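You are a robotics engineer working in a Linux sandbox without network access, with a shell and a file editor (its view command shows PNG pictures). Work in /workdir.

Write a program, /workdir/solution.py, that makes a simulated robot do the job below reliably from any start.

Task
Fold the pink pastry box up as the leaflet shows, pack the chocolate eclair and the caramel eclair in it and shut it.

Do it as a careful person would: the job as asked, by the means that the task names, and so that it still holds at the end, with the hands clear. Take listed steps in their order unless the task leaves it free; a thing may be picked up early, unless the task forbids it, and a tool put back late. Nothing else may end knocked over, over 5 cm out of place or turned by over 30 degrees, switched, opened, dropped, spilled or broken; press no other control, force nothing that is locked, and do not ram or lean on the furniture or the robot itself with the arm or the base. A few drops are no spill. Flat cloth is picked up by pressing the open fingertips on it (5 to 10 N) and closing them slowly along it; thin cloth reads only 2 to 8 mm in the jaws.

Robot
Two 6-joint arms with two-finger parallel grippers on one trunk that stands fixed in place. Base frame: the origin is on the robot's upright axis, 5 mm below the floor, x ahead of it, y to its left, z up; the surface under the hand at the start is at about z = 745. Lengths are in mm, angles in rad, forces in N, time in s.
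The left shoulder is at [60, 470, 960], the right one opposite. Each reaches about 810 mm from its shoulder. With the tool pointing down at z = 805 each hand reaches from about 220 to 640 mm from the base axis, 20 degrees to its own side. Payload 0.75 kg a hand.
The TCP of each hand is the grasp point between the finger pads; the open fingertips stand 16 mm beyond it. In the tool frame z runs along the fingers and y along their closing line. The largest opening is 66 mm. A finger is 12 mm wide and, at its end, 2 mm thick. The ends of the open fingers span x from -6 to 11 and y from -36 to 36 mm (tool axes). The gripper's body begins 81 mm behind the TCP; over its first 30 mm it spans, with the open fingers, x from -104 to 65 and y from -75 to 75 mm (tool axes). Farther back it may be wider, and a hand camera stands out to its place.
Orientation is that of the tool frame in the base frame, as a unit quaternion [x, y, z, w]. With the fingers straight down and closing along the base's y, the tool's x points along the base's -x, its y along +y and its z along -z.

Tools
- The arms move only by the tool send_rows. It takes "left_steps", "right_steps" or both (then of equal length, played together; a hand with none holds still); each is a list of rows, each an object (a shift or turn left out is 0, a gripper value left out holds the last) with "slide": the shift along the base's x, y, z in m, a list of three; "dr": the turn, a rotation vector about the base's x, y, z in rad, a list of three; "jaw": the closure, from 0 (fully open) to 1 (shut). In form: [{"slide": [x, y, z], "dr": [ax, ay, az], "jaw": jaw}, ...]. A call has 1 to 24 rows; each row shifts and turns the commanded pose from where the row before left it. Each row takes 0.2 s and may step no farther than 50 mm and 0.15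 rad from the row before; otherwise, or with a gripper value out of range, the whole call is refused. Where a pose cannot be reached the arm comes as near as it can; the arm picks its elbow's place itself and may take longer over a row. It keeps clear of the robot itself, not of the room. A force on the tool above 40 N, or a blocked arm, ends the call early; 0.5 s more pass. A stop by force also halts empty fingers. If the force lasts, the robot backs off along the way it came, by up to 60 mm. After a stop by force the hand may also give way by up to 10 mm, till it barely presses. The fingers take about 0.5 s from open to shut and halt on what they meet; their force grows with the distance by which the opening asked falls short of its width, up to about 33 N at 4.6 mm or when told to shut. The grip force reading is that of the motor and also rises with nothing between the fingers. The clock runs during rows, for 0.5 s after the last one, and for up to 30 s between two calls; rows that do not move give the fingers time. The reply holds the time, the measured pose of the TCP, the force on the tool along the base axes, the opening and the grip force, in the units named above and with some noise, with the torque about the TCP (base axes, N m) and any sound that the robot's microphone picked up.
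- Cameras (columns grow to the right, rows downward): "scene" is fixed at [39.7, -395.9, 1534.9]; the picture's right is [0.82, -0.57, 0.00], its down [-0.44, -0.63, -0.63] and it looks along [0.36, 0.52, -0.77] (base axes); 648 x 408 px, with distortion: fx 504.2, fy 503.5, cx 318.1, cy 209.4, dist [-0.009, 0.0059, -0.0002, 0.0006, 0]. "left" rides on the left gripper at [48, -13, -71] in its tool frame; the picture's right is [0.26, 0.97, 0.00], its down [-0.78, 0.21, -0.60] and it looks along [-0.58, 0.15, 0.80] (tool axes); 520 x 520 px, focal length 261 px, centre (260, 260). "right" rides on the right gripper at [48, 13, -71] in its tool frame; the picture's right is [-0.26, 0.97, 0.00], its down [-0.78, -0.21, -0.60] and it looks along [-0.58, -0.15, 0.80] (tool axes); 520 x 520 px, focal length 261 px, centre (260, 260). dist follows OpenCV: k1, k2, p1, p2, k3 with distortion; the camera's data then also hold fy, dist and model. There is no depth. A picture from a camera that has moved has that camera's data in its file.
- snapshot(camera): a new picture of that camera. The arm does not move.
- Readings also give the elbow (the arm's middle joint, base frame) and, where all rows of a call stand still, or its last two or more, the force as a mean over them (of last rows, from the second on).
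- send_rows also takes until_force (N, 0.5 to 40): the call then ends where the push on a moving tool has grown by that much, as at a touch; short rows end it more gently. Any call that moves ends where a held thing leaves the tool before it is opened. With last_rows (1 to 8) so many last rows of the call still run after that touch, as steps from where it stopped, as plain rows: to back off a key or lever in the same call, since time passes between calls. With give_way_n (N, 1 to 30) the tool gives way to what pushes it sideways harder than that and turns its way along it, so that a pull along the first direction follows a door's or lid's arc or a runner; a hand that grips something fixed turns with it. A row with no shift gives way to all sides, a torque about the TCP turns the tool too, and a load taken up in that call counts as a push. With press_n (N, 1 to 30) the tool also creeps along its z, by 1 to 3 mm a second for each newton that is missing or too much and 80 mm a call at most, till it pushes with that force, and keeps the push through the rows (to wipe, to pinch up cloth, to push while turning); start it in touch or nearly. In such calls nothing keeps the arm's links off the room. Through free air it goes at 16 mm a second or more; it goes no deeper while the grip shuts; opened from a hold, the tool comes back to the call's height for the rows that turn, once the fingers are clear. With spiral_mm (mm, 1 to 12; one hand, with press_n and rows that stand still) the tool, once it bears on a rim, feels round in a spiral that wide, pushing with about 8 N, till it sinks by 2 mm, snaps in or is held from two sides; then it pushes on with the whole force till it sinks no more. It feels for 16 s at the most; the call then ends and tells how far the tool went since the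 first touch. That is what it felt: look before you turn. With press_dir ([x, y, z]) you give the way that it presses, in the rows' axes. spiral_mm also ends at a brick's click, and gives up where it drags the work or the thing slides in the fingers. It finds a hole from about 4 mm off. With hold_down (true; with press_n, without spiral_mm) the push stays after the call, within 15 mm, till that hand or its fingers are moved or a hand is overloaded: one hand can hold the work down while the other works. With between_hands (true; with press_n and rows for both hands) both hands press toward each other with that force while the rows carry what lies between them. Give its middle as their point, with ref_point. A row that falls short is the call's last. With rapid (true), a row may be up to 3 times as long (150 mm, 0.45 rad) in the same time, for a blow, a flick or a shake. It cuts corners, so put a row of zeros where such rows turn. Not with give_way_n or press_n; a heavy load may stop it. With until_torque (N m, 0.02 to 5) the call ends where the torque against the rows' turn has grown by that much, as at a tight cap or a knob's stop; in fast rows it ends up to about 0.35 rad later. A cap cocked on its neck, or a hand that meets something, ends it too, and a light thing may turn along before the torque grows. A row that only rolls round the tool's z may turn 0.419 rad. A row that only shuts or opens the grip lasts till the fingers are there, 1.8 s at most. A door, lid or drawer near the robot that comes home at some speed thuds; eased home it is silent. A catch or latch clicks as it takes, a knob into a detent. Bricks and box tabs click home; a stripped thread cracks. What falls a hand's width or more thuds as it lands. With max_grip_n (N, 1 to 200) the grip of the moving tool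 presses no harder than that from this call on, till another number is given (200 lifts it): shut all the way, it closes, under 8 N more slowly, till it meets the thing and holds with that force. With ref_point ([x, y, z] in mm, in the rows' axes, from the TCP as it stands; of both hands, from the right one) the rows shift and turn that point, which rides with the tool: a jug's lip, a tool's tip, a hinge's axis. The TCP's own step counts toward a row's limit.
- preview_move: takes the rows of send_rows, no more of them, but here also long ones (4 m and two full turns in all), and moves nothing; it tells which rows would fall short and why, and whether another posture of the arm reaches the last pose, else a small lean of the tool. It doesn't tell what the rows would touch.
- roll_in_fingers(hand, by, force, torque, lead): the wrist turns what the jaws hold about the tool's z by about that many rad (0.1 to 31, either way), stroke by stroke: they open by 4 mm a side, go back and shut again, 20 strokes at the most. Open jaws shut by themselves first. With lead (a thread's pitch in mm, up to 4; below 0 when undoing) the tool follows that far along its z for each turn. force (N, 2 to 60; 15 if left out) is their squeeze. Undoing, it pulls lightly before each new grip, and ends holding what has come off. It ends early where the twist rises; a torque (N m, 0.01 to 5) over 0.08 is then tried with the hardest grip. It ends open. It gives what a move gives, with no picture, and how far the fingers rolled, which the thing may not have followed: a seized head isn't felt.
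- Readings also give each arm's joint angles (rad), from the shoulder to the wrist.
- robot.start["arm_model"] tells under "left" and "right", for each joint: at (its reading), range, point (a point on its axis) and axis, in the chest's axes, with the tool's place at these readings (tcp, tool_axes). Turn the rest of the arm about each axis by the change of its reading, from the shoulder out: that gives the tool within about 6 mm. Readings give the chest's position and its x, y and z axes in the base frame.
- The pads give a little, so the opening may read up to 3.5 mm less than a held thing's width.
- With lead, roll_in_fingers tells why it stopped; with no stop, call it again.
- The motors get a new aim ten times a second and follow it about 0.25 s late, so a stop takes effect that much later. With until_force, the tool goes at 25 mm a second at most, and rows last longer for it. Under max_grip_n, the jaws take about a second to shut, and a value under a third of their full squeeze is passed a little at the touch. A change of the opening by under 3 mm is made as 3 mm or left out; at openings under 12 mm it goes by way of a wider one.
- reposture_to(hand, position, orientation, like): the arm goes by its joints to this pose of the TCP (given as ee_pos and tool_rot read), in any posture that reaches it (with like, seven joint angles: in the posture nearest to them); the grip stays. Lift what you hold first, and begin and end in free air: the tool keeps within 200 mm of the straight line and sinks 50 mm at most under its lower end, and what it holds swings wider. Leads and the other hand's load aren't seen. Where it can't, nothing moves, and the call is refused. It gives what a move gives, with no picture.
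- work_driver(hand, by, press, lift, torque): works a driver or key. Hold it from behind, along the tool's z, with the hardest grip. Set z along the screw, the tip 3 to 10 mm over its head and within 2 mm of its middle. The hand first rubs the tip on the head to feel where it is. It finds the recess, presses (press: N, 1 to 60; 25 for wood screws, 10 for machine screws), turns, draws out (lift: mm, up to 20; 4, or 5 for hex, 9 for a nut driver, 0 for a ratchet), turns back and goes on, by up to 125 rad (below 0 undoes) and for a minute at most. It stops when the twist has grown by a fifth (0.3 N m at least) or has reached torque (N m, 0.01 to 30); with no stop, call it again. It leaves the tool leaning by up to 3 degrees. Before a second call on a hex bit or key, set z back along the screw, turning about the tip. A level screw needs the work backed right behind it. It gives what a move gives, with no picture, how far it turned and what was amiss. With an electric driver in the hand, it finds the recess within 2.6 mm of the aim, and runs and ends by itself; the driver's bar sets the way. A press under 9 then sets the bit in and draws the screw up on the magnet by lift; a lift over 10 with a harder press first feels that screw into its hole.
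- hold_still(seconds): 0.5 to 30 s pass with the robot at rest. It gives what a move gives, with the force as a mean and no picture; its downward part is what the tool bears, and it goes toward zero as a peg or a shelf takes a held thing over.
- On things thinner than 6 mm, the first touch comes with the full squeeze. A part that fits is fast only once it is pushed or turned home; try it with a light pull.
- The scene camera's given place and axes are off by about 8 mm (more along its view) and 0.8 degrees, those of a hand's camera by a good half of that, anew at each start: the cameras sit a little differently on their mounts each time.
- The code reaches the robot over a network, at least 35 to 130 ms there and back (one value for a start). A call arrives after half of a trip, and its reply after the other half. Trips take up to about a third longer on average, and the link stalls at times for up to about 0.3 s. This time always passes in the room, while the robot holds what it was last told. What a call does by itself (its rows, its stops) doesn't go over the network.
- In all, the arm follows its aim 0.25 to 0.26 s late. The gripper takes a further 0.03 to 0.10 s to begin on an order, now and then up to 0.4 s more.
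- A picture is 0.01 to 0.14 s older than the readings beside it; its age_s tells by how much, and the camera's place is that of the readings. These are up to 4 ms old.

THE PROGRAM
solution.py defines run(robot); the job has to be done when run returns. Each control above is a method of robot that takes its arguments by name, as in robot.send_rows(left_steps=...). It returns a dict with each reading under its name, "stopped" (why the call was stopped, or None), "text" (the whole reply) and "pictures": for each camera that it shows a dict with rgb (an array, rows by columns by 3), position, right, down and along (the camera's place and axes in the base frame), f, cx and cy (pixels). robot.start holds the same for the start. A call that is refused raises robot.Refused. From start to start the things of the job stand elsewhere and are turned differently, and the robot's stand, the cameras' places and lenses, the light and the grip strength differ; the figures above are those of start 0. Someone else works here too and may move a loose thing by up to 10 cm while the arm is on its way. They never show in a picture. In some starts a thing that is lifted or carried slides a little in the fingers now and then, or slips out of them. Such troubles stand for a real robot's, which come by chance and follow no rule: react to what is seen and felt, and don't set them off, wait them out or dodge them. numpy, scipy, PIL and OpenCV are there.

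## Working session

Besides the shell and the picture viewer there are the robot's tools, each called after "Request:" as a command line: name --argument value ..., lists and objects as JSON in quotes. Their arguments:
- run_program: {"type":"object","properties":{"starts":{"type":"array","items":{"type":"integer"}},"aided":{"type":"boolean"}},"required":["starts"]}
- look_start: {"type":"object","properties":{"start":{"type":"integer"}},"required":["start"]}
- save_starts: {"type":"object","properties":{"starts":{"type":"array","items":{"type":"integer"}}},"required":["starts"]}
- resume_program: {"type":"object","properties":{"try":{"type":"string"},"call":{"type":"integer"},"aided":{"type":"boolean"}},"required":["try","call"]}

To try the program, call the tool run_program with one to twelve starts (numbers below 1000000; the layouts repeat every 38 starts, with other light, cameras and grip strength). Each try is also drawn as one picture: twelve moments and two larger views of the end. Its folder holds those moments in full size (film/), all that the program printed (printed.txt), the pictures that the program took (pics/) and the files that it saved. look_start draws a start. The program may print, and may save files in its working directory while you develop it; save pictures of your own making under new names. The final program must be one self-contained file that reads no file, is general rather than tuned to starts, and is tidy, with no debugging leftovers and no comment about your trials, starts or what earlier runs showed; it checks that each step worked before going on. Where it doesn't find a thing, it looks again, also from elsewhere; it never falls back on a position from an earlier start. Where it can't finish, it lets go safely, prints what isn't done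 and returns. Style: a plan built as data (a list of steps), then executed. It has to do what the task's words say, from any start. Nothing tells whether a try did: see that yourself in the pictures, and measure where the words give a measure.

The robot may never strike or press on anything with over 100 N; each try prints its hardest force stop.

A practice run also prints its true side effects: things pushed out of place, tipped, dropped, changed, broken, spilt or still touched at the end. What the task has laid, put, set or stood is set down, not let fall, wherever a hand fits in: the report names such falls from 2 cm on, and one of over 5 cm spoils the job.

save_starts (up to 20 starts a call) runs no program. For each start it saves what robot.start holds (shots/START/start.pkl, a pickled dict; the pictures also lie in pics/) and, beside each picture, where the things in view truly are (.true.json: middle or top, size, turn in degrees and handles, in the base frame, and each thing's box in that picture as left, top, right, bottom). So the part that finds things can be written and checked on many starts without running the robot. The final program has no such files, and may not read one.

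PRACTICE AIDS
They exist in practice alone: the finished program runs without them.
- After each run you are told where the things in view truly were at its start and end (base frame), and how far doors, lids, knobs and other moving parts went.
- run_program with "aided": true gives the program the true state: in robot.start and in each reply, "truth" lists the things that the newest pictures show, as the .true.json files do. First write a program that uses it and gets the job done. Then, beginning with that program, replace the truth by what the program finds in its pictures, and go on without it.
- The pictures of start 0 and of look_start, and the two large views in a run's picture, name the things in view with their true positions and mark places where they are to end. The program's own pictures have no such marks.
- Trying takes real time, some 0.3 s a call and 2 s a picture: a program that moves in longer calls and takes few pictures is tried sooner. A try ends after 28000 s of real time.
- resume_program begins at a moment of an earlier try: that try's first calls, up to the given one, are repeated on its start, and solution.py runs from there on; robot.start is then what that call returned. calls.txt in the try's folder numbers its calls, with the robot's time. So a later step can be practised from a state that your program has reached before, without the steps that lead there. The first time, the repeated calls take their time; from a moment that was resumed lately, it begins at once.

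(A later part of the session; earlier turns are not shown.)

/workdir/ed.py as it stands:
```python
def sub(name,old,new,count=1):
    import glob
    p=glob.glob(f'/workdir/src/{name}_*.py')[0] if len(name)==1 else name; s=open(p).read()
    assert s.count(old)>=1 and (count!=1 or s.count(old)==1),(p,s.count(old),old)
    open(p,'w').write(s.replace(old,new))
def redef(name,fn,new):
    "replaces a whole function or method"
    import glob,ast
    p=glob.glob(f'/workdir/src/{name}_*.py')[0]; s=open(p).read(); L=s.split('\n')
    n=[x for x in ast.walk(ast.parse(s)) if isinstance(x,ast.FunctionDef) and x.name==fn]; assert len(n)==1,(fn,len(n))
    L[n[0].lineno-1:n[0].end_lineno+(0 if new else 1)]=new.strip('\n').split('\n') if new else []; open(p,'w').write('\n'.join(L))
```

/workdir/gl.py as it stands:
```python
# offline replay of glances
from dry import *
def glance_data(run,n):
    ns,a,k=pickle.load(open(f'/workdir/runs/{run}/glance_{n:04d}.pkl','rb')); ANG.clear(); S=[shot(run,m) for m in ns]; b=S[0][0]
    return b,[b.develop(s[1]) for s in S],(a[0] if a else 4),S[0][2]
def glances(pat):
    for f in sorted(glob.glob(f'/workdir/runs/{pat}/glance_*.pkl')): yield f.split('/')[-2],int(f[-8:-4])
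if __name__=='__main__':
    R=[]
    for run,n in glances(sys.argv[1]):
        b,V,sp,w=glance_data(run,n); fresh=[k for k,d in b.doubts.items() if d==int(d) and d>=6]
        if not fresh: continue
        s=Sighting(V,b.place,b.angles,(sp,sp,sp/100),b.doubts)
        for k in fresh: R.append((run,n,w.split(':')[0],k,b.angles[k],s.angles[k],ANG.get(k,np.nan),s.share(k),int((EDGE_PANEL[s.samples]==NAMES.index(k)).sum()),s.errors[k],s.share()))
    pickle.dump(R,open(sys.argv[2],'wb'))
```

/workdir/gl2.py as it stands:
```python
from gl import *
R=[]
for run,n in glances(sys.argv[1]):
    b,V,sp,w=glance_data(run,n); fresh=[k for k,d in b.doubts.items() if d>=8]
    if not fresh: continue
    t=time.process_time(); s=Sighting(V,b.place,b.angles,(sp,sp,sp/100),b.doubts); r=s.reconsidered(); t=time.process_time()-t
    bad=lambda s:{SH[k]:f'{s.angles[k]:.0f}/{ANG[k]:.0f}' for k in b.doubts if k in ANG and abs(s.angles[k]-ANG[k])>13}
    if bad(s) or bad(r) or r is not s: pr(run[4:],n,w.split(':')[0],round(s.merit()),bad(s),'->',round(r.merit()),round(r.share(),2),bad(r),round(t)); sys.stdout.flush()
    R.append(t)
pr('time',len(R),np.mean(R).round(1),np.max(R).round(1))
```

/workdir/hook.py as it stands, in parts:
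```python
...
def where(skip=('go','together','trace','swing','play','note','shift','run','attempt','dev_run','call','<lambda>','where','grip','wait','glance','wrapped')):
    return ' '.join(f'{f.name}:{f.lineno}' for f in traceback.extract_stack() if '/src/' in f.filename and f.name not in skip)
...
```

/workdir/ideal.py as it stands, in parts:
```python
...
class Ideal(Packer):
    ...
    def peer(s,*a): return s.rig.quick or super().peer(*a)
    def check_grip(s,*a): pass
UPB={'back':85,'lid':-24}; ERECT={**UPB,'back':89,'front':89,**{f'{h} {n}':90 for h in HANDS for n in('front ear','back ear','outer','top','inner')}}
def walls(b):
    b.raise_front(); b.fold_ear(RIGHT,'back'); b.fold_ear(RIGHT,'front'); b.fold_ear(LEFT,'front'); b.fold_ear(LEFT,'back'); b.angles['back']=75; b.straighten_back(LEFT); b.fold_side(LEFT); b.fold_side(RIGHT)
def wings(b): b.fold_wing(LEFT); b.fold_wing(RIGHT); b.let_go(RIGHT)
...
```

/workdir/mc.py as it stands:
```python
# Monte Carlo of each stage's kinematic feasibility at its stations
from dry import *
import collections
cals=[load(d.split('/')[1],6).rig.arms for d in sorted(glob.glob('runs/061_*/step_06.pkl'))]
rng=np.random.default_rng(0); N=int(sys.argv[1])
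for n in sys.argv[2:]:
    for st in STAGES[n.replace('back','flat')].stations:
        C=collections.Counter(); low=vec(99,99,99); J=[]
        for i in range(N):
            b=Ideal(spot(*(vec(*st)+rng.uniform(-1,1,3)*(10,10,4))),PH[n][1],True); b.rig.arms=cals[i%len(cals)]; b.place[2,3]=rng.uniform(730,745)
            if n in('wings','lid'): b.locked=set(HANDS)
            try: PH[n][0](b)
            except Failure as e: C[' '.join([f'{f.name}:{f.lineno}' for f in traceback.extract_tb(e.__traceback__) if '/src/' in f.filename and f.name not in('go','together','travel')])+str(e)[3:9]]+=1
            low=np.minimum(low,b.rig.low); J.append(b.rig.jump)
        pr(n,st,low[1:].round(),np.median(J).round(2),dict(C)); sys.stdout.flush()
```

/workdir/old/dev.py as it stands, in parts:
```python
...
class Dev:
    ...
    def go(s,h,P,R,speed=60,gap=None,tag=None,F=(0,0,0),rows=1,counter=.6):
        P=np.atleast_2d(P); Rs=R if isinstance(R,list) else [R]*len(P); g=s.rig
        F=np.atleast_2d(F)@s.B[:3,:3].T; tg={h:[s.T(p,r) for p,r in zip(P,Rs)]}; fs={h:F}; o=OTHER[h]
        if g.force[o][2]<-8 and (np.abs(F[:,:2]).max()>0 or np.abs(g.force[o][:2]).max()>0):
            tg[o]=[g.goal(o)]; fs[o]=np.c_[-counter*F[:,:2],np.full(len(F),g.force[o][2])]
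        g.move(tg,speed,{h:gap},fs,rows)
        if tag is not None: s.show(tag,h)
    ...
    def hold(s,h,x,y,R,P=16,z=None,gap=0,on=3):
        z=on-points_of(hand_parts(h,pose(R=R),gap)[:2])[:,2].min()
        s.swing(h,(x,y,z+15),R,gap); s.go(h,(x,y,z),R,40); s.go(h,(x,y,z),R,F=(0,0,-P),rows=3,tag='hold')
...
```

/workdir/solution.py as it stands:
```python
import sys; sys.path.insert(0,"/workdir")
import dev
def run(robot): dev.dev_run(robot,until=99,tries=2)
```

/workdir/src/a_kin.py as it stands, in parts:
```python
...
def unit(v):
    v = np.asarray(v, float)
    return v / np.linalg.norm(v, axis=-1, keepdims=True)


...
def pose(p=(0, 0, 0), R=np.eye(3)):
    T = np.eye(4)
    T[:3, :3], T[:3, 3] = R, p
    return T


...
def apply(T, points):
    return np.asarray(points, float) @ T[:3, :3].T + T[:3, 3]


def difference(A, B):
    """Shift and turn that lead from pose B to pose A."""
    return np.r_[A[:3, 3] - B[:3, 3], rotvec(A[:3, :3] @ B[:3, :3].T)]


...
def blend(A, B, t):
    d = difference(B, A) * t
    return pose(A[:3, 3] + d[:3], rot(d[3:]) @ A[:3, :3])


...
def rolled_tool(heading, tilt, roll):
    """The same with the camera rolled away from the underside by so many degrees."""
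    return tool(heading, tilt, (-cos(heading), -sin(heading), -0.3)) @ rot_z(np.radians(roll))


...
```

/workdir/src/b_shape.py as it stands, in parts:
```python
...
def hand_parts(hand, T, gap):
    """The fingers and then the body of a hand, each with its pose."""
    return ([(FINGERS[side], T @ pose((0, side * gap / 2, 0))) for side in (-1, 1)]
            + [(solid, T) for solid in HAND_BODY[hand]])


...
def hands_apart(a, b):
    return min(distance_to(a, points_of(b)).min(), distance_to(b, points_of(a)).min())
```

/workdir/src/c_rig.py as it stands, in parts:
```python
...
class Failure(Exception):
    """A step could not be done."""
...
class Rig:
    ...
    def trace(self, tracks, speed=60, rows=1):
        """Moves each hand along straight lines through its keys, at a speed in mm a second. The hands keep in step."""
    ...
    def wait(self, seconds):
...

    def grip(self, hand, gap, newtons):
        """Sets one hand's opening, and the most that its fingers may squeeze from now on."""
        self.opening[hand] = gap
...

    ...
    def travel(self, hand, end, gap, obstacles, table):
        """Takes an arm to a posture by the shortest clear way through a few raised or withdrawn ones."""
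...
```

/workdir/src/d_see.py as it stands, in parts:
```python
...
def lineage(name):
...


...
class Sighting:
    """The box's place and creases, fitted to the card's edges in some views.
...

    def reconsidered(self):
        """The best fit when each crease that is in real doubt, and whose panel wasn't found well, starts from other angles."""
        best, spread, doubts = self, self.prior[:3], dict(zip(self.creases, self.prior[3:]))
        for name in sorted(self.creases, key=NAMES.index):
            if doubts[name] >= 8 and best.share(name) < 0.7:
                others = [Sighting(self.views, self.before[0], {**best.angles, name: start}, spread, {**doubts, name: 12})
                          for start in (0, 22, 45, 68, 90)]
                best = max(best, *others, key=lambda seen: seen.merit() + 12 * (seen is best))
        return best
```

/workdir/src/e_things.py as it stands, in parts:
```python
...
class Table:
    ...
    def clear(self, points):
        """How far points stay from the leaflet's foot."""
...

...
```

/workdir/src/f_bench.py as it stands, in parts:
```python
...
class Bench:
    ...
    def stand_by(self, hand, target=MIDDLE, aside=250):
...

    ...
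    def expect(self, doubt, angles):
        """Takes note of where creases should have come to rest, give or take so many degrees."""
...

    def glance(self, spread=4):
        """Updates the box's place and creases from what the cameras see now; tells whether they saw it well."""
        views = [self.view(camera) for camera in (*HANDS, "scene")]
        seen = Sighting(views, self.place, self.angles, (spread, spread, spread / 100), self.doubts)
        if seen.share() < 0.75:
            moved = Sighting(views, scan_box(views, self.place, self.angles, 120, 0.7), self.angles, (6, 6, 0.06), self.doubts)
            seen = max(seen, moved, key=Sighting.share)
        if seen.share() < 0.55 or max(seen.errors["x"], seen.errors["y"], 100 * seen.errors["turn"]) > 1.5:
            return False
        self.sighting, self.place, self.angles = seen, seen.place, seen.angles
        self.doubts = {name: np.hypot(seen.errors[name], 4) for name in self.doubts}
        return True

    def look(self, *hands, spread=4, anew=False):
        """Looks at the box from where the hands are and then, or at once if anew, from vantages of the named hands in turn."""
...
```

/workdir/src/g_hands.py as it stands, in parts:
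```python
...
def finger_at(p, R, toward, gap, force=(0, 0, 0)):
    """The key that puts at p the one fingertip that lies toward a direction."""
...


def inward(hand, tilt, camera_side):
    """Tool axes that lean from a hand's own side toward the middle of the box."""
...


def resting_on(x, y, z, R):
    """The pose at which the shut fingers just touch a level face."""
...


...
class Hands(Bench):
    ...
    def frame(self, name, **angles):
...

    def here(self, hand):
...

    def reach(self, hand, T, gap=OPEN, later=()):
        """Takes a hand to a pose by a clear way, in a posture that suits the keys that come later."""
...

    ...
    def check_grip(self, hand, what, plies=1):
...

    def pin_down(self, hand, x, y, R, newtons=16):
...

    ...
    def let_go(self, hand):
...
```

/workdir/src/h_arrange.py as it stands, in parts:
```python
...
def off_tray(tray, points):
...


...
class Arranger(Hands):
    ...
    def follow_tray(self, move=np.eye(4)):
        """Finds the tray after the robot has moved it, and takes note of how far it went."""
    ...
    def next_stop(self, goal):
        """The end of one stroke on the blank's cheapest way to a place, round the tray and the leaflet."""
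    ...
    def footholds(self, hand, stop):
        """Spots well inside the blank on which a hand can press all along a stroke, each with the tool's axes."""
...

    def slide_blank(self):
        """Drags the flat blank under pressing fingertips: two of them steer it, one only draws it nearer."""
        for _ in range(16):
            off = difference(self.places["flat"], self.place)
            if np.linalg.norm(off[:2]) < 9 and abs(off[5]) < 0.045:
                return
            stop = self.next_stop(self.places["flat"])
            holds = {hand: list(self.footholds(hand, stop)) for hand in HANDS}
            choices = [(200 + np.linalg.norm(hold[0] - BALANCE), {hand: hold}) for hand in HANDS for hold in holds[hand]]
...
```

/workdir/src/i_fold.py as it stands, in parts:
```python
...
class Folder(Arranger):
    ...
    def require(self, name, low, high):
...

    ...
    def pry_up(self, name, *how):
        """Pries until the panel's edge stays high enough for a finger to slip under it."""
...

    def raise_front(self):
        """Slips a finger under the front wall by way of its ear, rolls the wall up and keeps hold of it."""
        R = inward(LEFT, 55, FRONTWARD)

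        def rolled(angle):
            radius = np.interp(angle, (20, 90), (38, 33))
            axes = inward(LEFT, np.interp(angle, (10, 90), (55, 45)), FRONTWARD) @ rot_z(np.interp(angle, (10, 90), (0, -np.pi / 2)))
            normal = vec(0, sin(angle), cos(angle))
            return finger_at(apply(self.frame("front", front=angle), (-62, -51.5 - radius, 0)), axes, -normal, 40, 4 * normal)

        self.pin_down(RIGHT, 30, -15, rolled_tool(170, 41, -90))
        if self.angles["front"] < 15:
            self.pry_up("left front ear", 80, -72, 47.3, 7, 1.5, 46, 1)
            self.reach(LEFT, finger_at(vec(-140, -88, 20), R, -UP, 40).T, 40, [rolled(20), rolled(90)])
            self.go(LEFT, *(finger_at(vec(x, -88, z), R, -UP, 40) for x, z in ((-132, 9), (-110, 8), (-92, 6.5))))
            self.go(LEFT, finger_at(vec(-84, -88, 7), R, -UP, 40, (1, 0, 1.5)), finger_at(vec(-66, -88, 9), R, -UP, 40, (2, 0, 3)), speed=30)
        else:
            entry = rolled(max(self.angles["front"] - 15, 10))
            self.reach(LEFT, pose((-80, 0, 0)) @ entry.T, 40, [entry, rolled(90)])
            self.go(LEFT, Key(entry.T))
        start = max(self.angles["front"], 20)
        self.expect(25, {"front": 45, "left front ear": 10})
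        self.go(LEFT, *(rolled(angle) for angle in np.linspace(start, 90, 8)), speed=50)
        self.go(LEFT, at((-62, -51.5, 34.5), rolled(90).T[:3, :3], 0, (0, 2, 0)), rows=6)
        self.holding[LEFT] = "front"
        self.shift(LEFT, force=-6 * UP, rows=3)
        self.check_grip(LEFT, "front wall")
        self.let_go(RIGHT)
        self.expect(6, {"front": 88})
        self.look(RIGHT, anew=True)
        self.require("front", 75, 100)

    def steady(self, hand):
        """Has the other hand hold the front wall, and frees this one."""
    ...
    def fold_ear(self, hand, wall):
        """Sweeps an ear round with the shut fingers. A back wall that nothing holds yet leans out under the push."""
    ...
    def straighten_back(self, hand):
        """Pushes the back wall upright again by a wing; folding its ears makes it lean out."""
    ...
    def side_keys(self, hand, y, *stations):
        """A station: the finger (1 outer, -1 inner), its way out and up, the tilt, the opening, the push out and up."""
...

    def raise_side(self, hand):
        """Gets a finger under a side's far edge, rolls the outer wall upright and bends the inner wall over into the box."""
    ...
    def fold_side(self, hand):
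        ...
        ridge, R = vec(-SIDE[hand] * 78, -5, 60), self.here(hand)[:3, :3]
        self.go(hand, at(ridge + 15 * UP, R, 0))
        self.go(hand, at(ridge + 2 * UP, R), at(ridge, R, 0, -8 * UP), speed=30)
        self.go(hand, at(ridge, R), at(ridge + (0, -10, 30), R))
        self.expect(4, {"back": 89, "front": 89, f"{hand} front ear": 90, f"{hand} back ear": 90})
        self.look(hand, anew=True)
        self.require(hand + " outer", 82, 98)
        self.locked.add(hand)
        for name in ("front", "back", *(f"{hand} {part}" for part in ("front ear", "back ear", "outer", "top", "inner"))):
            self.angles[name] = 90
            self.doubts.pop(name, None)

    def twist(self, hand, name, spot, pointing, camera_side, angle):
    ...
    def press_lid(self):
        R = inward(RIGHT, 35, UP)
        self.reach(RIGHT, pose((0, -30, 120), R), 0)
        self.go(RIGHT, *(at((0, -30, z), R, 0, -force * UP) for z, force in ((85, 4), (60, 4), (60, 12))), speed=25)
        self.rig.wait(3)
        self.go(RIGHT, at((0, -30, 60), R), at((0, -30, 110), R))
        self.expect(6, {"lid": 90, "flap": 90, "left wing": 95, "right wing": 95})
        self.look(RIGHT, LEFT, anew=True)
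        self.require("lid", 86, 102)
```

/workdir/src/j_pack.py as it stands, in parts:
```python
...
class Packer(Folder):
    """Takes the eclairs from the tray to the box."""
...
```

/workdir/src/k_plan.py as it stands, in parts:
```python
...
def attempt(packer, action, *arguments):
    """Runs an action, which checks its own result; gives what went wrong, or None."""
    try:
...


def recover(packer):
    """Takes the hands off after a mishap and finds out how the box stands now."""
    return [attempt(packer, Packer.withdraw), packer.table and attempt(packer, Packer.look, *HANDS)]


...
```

```bash
cd /workdir && python - <<'E'
from ed import *
redef('d','share','''
    def found(self, names):
        """For each expected edge point, of the named panels or of all, whether it was found in its place."""
        return self.matched[np.isin(EDGE_PANEL[self.samples], [NAMES.index(name) for name in names or NAMES])]

    def share(self, *names):
        return self.found(names).sum() / (len(self.found(names)) + 2)
''')
redef('d','merit','''
    def merit(self, *names):
        return np.where(self.found(names), 1, -0.4).sum()
''')
redef('d','reconsidered','''
    def reconsidered(self):
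        """The best fit when each crease that is in real doubt, and whose panel wasn't found well, starts from other angles."""
        best, spread, doubts = self, self.prior[:3], dict(zip(self.creases, self.prior[3:]))
        for name in sorted(self.creases, key=NAMES.index):
            if doubts[name] >= 8 and best.share(name) < 0.7 and not name.endswith("top"):
                moved = [other for other in NAMES if name in lineage(other)]
                others = [Sighting(self.views, self.before[0], {**best.angles, name: start}, spread, {**doubts, name: 12})
                          for start in (0, 22, 45, 68, 90)]
                better = [seen for seen in others if seen.share(*moved) > 0.45 and seen.merit() > best.merit() - 5
                          and seen.merit(*moved) > best.merit(*moved) + 6]
                best = max(better, key=Sighting.merit, default=best)
        return best
''')
sub('f','''            seen = max(seen, moved, key=Sighting.share)
''','''            seen = max(seen.reconsidered(), moved.reconsidered(), key=Sighting.merit)
        else:
            seen = seen.reconsidered()
''')
sub('k','''    return [attempt(packer, Packer.withdraw),''','''    packer.doubts = {name: max(doubt, 12) for name, doubt in packer.doubts.items()}
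    return [attempt(packer, Packer.withdraw),''')
E
(python gl2.py '061_*' > a0.txt &) ; timeout 570 python gl2.py '063_*' > a1.txt; sleep 10; cat a0.txt a1.txt | tr -d "'" | grep -v "swing_lid.*lid:.*{} \|fold_side.*o: [0-9]*/.*->.*o: "
```

```text
start40 456 recover 206 {rfe: 72/87, ro: 89/4, ri: 55/-1} -> 290 0.78 {rfe: 73/87, ri: 106/-1} 3
start53 295 fold_side 229 {} -> 246 0.86 {lt: 72/85} 3
start53 340 recover 336 {ro: 89/3, ri: 55/-1} -> 336 0.73 {ro: 89/3, ri: 55/-1} 3
start57 538 swing_lid -17 {lid: -13/10} -> -17 0.26 {lid: -13/10} 6
start57 543 swing_lid -16 {lid: -15/10, flap: 95/65} -> 2 0.29 {lid: 75/10, flap: 95/65} 4
start66 500 fold_flap 134 {} -> 145 0.62 {} 1
start66 510 recover 250 {rw: 123/101} -> 250 0.62 {rw: 123/101} 0
start68 371 fold_side 205 {} -> 219 0.87 {rt: 97/82} 3
start70 303 fold_side 187 {lt: 97/84} -> 187 0.8 {lt: 97/84} 3
start71 523 swing_lid 108 {} -> 219 0.73 {} 2
start71 571 swing_lid -64 {lid: 66/46, flap: 102/75} -> 192 0.71 {rw: 80/101} 5
start71 576 swing_lid -59 {lid: 61/46, flap: 116/75} -> 226 0.74 {rw: 81/101} 5
start75 494 swing_lid 173 {} -> 273 0.75 {} 2
time 218 1.5 6.4
start103 335 fold_side 182 {rt: 94/80} -> 182 0.76 {rt: 94/80} 3
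start104 270 fold_ear 236 {} -> 232 0.86 {lfe: -1/16} 1
start104 563 return_tray 140 {lid: 110/92} -> 140 0.65 {lid: 110/92} 4
start109 227 fold_ear 412 {rfe: 84/4} -> 408 0.91 {} 2
start109 239 fold_ear 266 {rfe: 84/4} -> 266 0.89 {rfe: 84/4} 1
start109 248 fold_ear 268 {rfe: 84/4} -> 268 0.89 {rfe: 84/4} 1
start109 260 fold_ear 267 {rfe: 84/4} -> 267 0.88 {rfe: 84/4} 3
start109 271 straighten_back 260 {rfe: 84/4} -> 260 0.88 {rfe: 84/4} 2
start109 276 fold_side 215 {rfe: 84/4} -> 215 0.89 {rfe: 84/4} 1
start109 309 fold_side 228 {rfe: 84/4} -> 228 0.85 {rfe: 84/4} 3
start109 321 fold_side 321 {rfe: 83/4} -> 321 0.91 {} 1
start109 325 fold_side 164 {rfe: 82/4} -> 171 0.83 {} 1
start109 354 recover 350 {rfe: 82/2, ro: 96/1, ri: 55/-1} -> 447 0.81 {rt: 120/40, ri: 58/-1} 3
start77 315 fold_side 185 {lo: 101/49, lt: 91/47, li: 90/64} -> 269 0.83 {} 4
start77 326 recover 458 {lo: 101/49, lt: 91/47, li: 90/64} -> 458 0.82 {lo: 101/49, lt: 91/47, li: 90/64} 2
start96 305 fold_side 226 {lt: 102/88} -> 225 0.9 {rfe: -3/90, lt: 110/88} 3
start96 317 fold_side 179 {} -> 175 0.8 {rfe: -1/88} 1
time 217 1.5 5.4
```

```bash
cd /workdir && python - <<'E'
from ed import *
redef('d','reconsidered','''
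    def reconsidered(self):
        """The best fit when each crease that is in real doubt, and whose panel wasn't found well, starts from other angles."""
        best, spread, doubts = self, self.prior[:3], dict(zip(self.creases, self.prior[3:]))
        for name in sorted(self.creases, key=NAMES.index):
            if doubts[name] >= 8 and best.share(name) < 0.7 and not name.endswith("top"):
                beyond = [other for other in doubts if name.endswith("outer") and name in lineage(other)]
                starts = [{**{other: min(self.before[1][other], angle + 20) for other in beyond}, name: angle} for angle in (0, 22, 45, 68, 90)]
                others = [Sighting(self.views, self.before[0], {**best.angles, **start}, spread, {**doubts, name: 12}) for start in starts]
                to_beat = best.merit() + (12 if best.merit(name) > -1 else -5)
                best = max((seen for seen in others if seen.merit(name) > 5 and seen.merit() > to_beat), key=Sighting.merit, default=best)
        return best
''')
sub('i','''        self.require("lid", 86, 102)''','''        self.require("lid", 86, 105)
        self.settle("lid", "flap", "left wing", "right wing")''')
sub('i','''        for name in ("front", "back", *(f"{hand} {part}" for part in ("front ear", "back ear", "outer", "top", "inner"))):
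            self.angles[name] = 90
            self.doubts.pop(name, None)
''','''        self.settle("front", "back", *(f"{hand} {part}" for part in ("front ear", "back ear", "outer", "top", "inner")))
''')
sub('f','''    def glance(self''','''    def settle(self, *names):
        """Takes note of creases that are held at right angles from now on."""
        for name in names:
            self.angles[name] = 90
            self.doubts.pop(name, None)

    def glance(self''')
redef('i','fold_side','''
    def push_tab(self, hand):
        """Squeezes a rolled side together, so that its tab rides on the floor, and drags the tab into its slot with a light grip."""
        self.go(hand, *self.side_keys(hand, -15, (-1, 79, 18, 0, 0, 0, 0)), speed=50, rows=5)
        self.check_grip(hand, "side wall", 3)
        self.rig.grip(hand, 0, 9)
        self.rig.wait(0.6)
        self.shift(hand, -3 * UP, force=-16 * UP, rows=4)
        self.shift(hand, -4 * UP, force=-18 * UP, rows=6)
        self.shift(hand, 2 * UP)
        self.rig.grip(hand, 20, 200)

    def fold_side(self, hand):
        """Rolls a side over the ears and down inside them, until its tab clicks into the slot in the floor."""
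        def run(*stations, rows=1):
            self.go(hand, *self.side_keys(hand, -15, *stations), speed=50, rows=rows)

        self.steady(hand)
        for wall in ("back", "front"):
            if self.angles[f"{hand} {wall} ear"] < 76 and self.angles[hand + " outer"] < 15:
                self.fold_ear(hand, wall)
        self.straighten_back(hand)
        self.raise_side(hand)
        self.expect(20, {hand + " outer": 50, hand + " top": 47, hand + " inner": 60})
        self.rig.sounds.clear()
        run((-1, 40, 60, 10, 60, 0, -2.5), (-1, 45, 42, 8, 50, 1, -2.5), (-1, 56, 27, 4, 35, 1.5, -2), rows=10)
        run((-1, 60, 19, 2, 30, 2, -1), (-1, 63, 16.5, 2, 24, 2, -1), rows=4)
        for _ in range(3):
            self.push_tab(hand)
            if "click" in str(self.rig.sounds):
                break
            run((-1, 69, 21, 0, 20, 0, 0), rows=3)
        else:
            raise Failure(f"the {hand} tab does not click into its slot")
        self.shift(hand, (0, -15, 65), 30)
        self.expect(6, {hand + " outer": 90, hand + " top": 90, hand + " inner": 90})
        ridge, R = vec(-SIDE[hand] * 78, -5, 60), self.here(hand)[:3, :3]
        self.go(hand, at(ridge + 15 * UP, R, 0))
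        self.go(hand, at(ridge + 2 * UP, R), at(ridge, R, 0, -8 * UP), speed=30)
        self.go(hand, at(ridge, R), at(ridge + (0, -10, 30), R))
        self.expect(4, {"back": 89, "front": 89, f"{hand} front ear": 90, f"{hand} back ear": 90})
        self.expect(8, {hand + " outer": 90})
        self.look(hand, anew=True)
        self.require(hand + " outer", 75, 110)
        self.locked.add(hand)
        self.settle("front", "back", *(f"{hand} {part}" for part in ("front ear", "back ear", "outer", "top", "inner")))
''')
redef('h','slide_blank','''
    def stroke_to(self, stop):
        """The fingertips' tracks that drag the blank to a stop: of both hands where they can reach it, else of one."""
        holds = {hand: list(self.footholds(hand, stop)) for hand in HANDS}
        choices = [(200 + np.linalg.norm(hold[0] - BALANCE), {hand: hold}) for hand in HANDS for hold in holds[hand]]
        choices += [(np.linalg.norm((a[0] + b[0]) / 2 - BALANCE) - min(np.linalg.norm(a[0] - b[0]), 220), {LEFT: a, RIGHT: b})
                    for a in holds[LEFT] for b in holds[RIGHT] if min(T[1, :3] @ (a[0] - b[0]) for T in (self.place, stop)) > 90]
        way = [blend(self.place, stop, t) for t in (0, 0.4, 0.8, 1.15)]
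        for _, choice in sorted(choices, key=lambda c: c[0]):
            tracks = {hand: [resting_on(*apply(T, spot + CARD * UP), R) for T in way] for hand, (spot, R) in choice.items()}
            if len(tracks) == 1 or all(hands_apart(*(hand_parts(hand, tracks[hand][i], 0) for hand in HANDS)) > 25 for i in (0, -1)):
                return tracks
        return {}

    def slide_blank(self):
        """Drags the flat blank under pressing fingertips: two of them steer it, one only draws it nearer."""
        for _ in range(20):
            off = difference(self.places["flat"], self.place)
            if np.linalg.norm(off[:2]) < 9 and abs(off[5]) < 0.045:
                return
            stop = self.next_stop(self.places["flat"])
            tracks = self.stroke_to(stop)
            if len(tracks) < 2:
                shift = apply(stop, BALANCE) - apply(self.place, BALANCE)
                stop = pose(shift if shift @ unit(off[:3]) > 30 else 45 * unit(off[:3])) @ self.place
                tracks = self.stroke_to(stop)
            if not tracks:
                raise Failure("the flat box is out of reach")
            for hand in HANDS:
                self.stand_by(hand)
            for hand, poses in tracks.items():
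                self.travel(hand, pose(15 * UP) @ poses[0], 0, poses)
            self.rig.trace({hand: [Key(poses[0]), *(Key(T, None, -6 * UP) for T in poses), Key(poses[-1]), Key(pose(30 * UP) @ poses[-1])]
                            for hand, poses in tracks.items()}, 50)
            self.rig.trace({hand: [Key(poses[-1] @ pose((0, 0, -120)), OPEN)] for hand, poses in tracks.items()}, 120)
            self.place = stop
            self.look(*HANDS, spread=15)
            if off_tray(self.tray, apply(self.place, STAGES["flat"].footprint)).min() < 5:
                self.stand_by(LEFT)
                self.follow_tray()
        raise Failure("the flat box does not follow the hands")
''')
E
(python gl2.py '061_*' > a0.txt &) ; timeout 570 python gl2.py '063_*' > a1.txt; sleep 10; cat a0.txt a1.txt | tr -d "'" | grep -v "swing_lid.*lid:.*{} \|fold_side.*o: [0-9]*/.*->.*o: \|start109 2[3-9]"
```

```text
start40 456 recover 206 {rfe: 72/87, ro: 89/4, ri: 55/-1} -> 304 0.81 {rfe: 72/87} 2
start53 340 recover 336 {ro: 89/3, ri: 55/-1} -> 477 0.84 {} 4
start57 538 swing_lid -17 {lid: -13/10} -> -17 0.26 {lid: -13/10} 6
start57 543 swing_lid -16 {lid: -15/10, flap: 95/65} -> 2 0.29 {lid: 75/10, flap: 95/65} 5
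start66 510 recover 250 {rw: 123/101} -> 250 0.62 {rw: 123/101} 0
start70 303 fold_side 187 {lt: 97/84} -> 187 0.8 {lt: 97/84} 4
start71 523 swing_lid 108 {} -> 219 0.73 {} 2
start75 494 swing_lid 173 {} -> 273 0.75 {} 2
time 218 1.5 6.5
start103 335 fold_side 182 {rt: 94/80} -> 182 0.76 {rt: 94/80} 2
start104 563 return_tray 140 {lid: 110/92} -> 140 0.65 {lid: 110/92} 4
start109 227 fold_ear 412 {rfe: 84/4} -> 408 0.91 {} 2
start109 309 fold_side 228 {rfe: 84/4} -> 228 0.85 {rfe: 84/4} 3
start109 321 fold_side 321 {rfe: 83/4} -> 321 0.91 {} 1
start109 325 fold_side 164 {rfe: 82/4} -> 171 0.83 {} 1
start109 354 recover 350 {rfe: 82/2, ro: 96/1, ri: 55/-1} -> 479 0.86 {} 3
start77 315 fold_side 185 {lo: 101/49, lt: 91/47, li: 90/64} -> 267 0.83 {} 3
start77 326 recover 458 {lo: 101/49, lt: 91/47, li: 90/64} -> 458 0.82 {lo: 101/49, lt: 91/47, li: 90/64} 2
start96 305 fold_side 226 {lt: 102/88} -> 226 0.91 {lt: 102/88} 4
time 217 1.5 5.3
```

```bash
cd /workdir && python - <<'E'
from ed import *
redef('i','raise_front','''
    def raise_front(self):
        """Rolls the front wall up by its ear, eases it to let the fingers slip on along it, and keeps hold of it."""
        def under(x, z, gap=40):
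            return finger_at(vec(x, -88, z), inward(LEFT, 55, FRONTWARD), -UP, gap)

        def rolled(angle, x, gap, force=0):
            R = inward(LEFT, np.interp(angle, (10, 90), (55, 45)), (0, -cos(angle), sin(angle)))
            wall = self.frame("front", front=angle)
            return finger_at(apply(wall, (x, -88, 0)), R, -wall[:3, 2], gap, force * wall[:3, 2])

        self.pin_down(RIGHT, 36, -15, rolled_tool(170, 41, -90))
        if self.angles["front"] < 25:
            self.pry_up("left front ear", 80, -72, 47.3, 7, 1.5, 46, 1)
            self.reach(LEFT, under(-140, 20).T, 40, [rolled(20, -80, 12), rolled(90, -40, 12)])
            self.go(LEFT, under(-132, 9), under(-110, 8), under(-94, 6.5, 30), under(-83, 7, 13), speed=40)
            self.expect(25, {"front": 45, "left front ear": 15})
            self.go(LEFT, *(rolled(angle, -80, 12, 3.5) for angle in range(20, 91, 10)), speed=40)
            self.go(LEFT, rolled(62, -82, 22), rolled(62, -62, 22), speed=40)
        else:
            entry = rolled(self.angles["front"] - 18, -64, 40)
            self.reach(LEFT, pose((-80, 0, 0)) @ entry.T, 40, [entry, rolled(90, -40, 22)])
            self.go(LEFT, entry, rolled(62, -60, 30, 3), speed=40)
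        self.go(LEFT, rolled(78, -52, 22, 2), rolled(90, -40, 22, 3), speed=40)
        self.go(LEFT, at((-40, -51.5, 37), inward(LEFT, 45, UP), 0, (0, 1, 0)), rows=5)
        self.holding[LEFT] = "front"
        self.shift(LEFT, force=-7 * UP, rows=3)
        self.check_grip(LEFT, "front wall")
        self.let_go(RIGHT)
        self.expect(8, {"front": 88})
        self.look(RIGHT, anew=True)
        self.require("front", 75, 100)
''')
redef('i','fold_side','''
    def tab_is_home(self):
        return str(self.rig.sounds).count("click") > len(self.locked)

    def tuck_side(self, hand):
        """Turns the inner wall down inside the ears, and pushes its tab until it clicks into the slot in the floor."""
        def run(*stations, rows):
            self.go(hand, *self.side_keys(hand, -15, *stations), speed=50, rows=rows)

        self.expect(20, {hand + " outer": 50, hand + " top": 47, hand + " inner": 60})
        run((-1, 40, 60, 10, 60, 0, -2.5), (-1, 45, 42, 8, 50, 1, -2.5), (-1, 56, 27, 4, 35, 1.5, -2), rows=10)
        run((-1, 60, 19, 2, 30, 2, -1), (-1, 63, 16.5, 2, 24, 2, -1), rows=4)
        for _ in range(3):
            self.push_tab(hand)
            if self.tab_is_home():
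                self.expect(6, {hand + " outer": 90, hand + " top": 90, hand + " inner": 90})
                return self.shift(hand, (0, -15, 65), 30)
            run((-1, 69, 21, 0, 20, 0, 0), rows=3)
        raise Failure(f"the {hand} tab does not click into its slot")

    def press_ridge(self, hand):
        ridge = self.side_keys(hand, -5, (1, 78, 60, 0, 0, 0, 0))[0].T
        self.reach(hand, pose(18 * UP) @ ridge, 0)
        for force in (8, 14, 20):
            self.go(hand, Key(pose(2 * UP) @ ridge), Key(ridge, 0, -force * UP), speed=30)
            if self.tab_is_home():
                break
        self.go(hand, Key(ridge), Key(pose((0, -10, 30)) @ ridge))

    def fold_side(self, hand):
        """Rolls a side over its two ears, which have to stand clear of it, and locks it."""
        self.steady(hand)
        if self.angles[hand + " outer"] < 75:
            for wall in ("back", "front"):
                if self.angles[f"{hand} {wall} ear"] < 76 and self.angles[hand + " outer"] < 15:
                    self.fold_ear(hand, wall)
            self.straighten_back(hand)
            self.raise_side(hand)
            self.rig.sounds = ["click"] * len(self.locked)
            self.tuck_side(hand)
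        self.press_ridge(hand)
        self.expect(4, {"back": 89, "front": 89, f"{hand} front ear": 90, f"{hand} back ear": 90})
        self.expect(8, {hand + " outer": 90, hand + " top": 90, hand + " inner": 90})
        self.look(hand, anew=True)
        self.require(hand + " outer", 75, 110)
        self.locked.add(hand)
        self.settle("front", "back", *(f"{hand} {part}" for part in ("front ear", "back ear", "outer", "top", "inner")))
''')
sub('i','''        return str(self.rig.sounds).count("click") > len(self.locked)''','''        return any("click" in sound for sound in self.rig.sounds)''')
sub('i','''            self.rig.sounds = ["click"] * len(self.locked)
''','''            self.rig.sounds.clear()
''')
sub('ideal.py','''    def check_grip(s,*a): pass
''','''    def check_grip(s,*a): pass
    def tab_is_home(s): return True
''')
E
python ideal.py; python mc.py 4 walls; python arr.py 2 1 33 28; grep -h "heard" runs/06[13]_*/out.txt | sed -E 's/^#[0-9]+ //; s/:[0-9]+//g' | sort | uniq -c; sed -n 1,58p src/e_things.py
```

```text
back [37.74 30.33 15] 0.22 2 {}
walls [18.94 65.22 2.84] 0.23 6 {'walls:39 raise_front:121': array([90., 68., 3]), 'walls:39 raise_front:123': array([90., 68., 4])}
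wings [36.55 97.9 32.61] 0.2 3 {}
lid [37.04 28.97 38.57] 0.23 2 {}
walls (395, 50, -90) [55 -2] 0.24 {}
walls (395, 95, -92) [54 4] 0.25 {}
walls (400, 135, -94) [47 2] 0.24 {}
walls (395, 0, -88) [44 -1] 0.24 {}
walls (378, 50, -90) [37 4] 0.24 {}
walls (378, 0, -90) [28 10] 0.25 {}
2 False [500 240]51 tray [556 -127]50 by [-40 -70] [345 60]-82 [395 95]-92 [352 0]-90 [382 0]-92 | [456 200]51 [437 188]18 [411 151]18 [376 146]-12 [338 156]-42 [327 113]-72 [345 60]-82 9
1 True [324 128]-29 tray [467 -97]-111 by [50 -110] [320 20]-80 [395 95]-92 [352 0]-90 [382 0]-92 | [325 127]-60 [300 80]-80 [320 20]-80 5
33 True [293 175]-102 tray [457 -146]131 by [50 -100] [320 -20]-80 [395 50]-90 [352 0]-90 [382 0]-92 | [300 100]-80 [300 40]-80 [320 -20]-80 4
28 False [372 339]-54 tray [458 -60]-2 by [60 -150] [345 60]-82 [395 95]-92 [352 0]-90 [382 0]-92 | [332 282]-54 [332 222]-54 [325 180]-82 [325 127]-92 [345 60]-82 6
     37 fold_side heard : click


# ---------------------------------------------------------------- seeing the eclairs, the tray and the table

KINDS = ("chocolate", "caramel")
ECLAIR = vec(101, 35, 25)
TRAY = vec(170, 160, 8)
ON_TRAY = (4 + ECLAIR[2] / 2) * UP
CELL = 4.0


def sheet(size, step):
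    """A grid of points over a rectangle."""
    return block(*(np.linspace(-s / 2, s / 2, 1 + int(np.ceil(s / step))) for s in size[:2]), (0,))


def find_eclair(view, kind, place, reach):
    """The pose of an eclair's middle, with x along it, within reach of a place at that height; or None."""
    points = sheet(ECLAIR + 20, 4)
    depth = ECLAIR[1] / 2 - np.hypot(np.maximum(np.abs(points[:, 0]) - (ECLAIR[0] - ECLAIR[1]) / 2, 0), points[:, 1])
    body, icing = np.clip((depth + 2) / 4, -1, 1), depth > 8
    red, green, blue = cv2.split(view.rgb)
    golden = green + 15 > 1.6 * (blue + 15)
    brown = (green < 60) & (red > 1.1 * green + 3) & (view.magenta < 32) & ~golden
    brown = cv2.morphologyEx(brown.astype(np.float32), cv2.MORPH_CLOSE, np.ones((7, 7)))
    shape = (2 * np.maximum(golden, brown) - 1) * (1 - view.hidden)
    colour = (golden - brown) * (1 if kind == "caramel" else -1) * (1 - view.hidden)

    def score(points):
        pixels = view.pixels(points)
        return sample(shape, pixels) @ body / np.abs(body).sum() + 0.5 * sample(colour, pixels[:, icing]).mean(1)

    best, found = search(score, points, place, reach, np.pi / 2, 12, 5)
    return found if best > 0.9 else None


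def shows_eclair(view, place):
    """Whether something other than card shows where an eclair has been laid in the box."""
    pixels = view.pixels(apply(place, sheet((60, 16), 1) + 8 * UP))
    return np.mean(sample(view.pinkness, pixels, 1) < PINK) > 0.2


def find_tray(view, place, reach):
    """The tray's pose within reach of a place on the table, from its rim, a band of lines between plain faces; or None."""
    along = np.linspace(-0.42, 0.42, 10)
    rim = np.vstack([block((-0.5, 0.5), along, (0.6,)), block(along, (-0.5, 0.5), (0.6,))])
    points = np.vstack([rim * TRAY + (np.abs(rim) == 0.5) * np.sign(rim) * offset for offset in np.arange(-11.5, 9, 2.5)])
    shade = np.where(view.hidden > 0, np.nan, np.log(view.light + 20))

    def score(points):
        profiles = sample(shade, view.pixels(points), np.nan).reshape(len(points), -1, len(rim))
        band = vec(-0.4, 0, 0.2, 0.25, 0.25, 0.2, 0, -0.4) @ np.tanh(np.abs(np.diff(profiles, axis=1)) / 0.06)
        return np.nansum(band, 1) / np.maximum(np.isfinite(band).sum(1), 0.7 * len(rim))

    best, found = search(score, points, place, reach, 0.1 + reach / 300, 5)
    return found if best > np.interp(apart(found, place), (4, 12), (0.28, 0.38)) else None
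```

```bash
cd /workdir && ls && wc -l src/*.py && cat stub.sh
```

```text
__pycache__
a0.txt
a1.txt
arr.py
arr2.py
cal.pkl
calls.py
dev.py
dev0.py
dry.py
ed.py
f1.txt
f2.txt
fake.py
feas.py
film.py
fing.pkl
fing.py
flat.pkl
flat.py
flat2.py
g1.pkl
g3.pkl
gl.py
gl2.py
hook.py
ideal.py
ids.pkl
jq.py
last.sh
lay.py
lg.sh
mc.py
mkcal.py
mont.py
old
pics
prims.py
rect.py
runs
shots
solution.py
src
start0
stub.sh
sumr.sh
sweep.py
t1.py
top.py
trayset.pkl
trayset.py
trk.py
v
   240 src/a_kin.py
    57 src/b_shape.py
    57 src/b_tbox.py
   248 src/c_rig.py
   250 src/d_see.py
   110 src/e_things.py
   228 src/f_bench.py
   179 src/g_hands.py
   206 src/h_arrange.py
   376 src/i_fold.py
   106 src/j_pack.py
    60 src/k_plan.py
  2117 total
#!/bin/sh
# usage: stub.sh "until=5, tries=2"
printf 'import sys; sys.path.insert(0,"/workdir")\nimport dev\ndef run(robot): dev.dev_run(robot,%s)\n' "$1" > /workdir/solution.py
```

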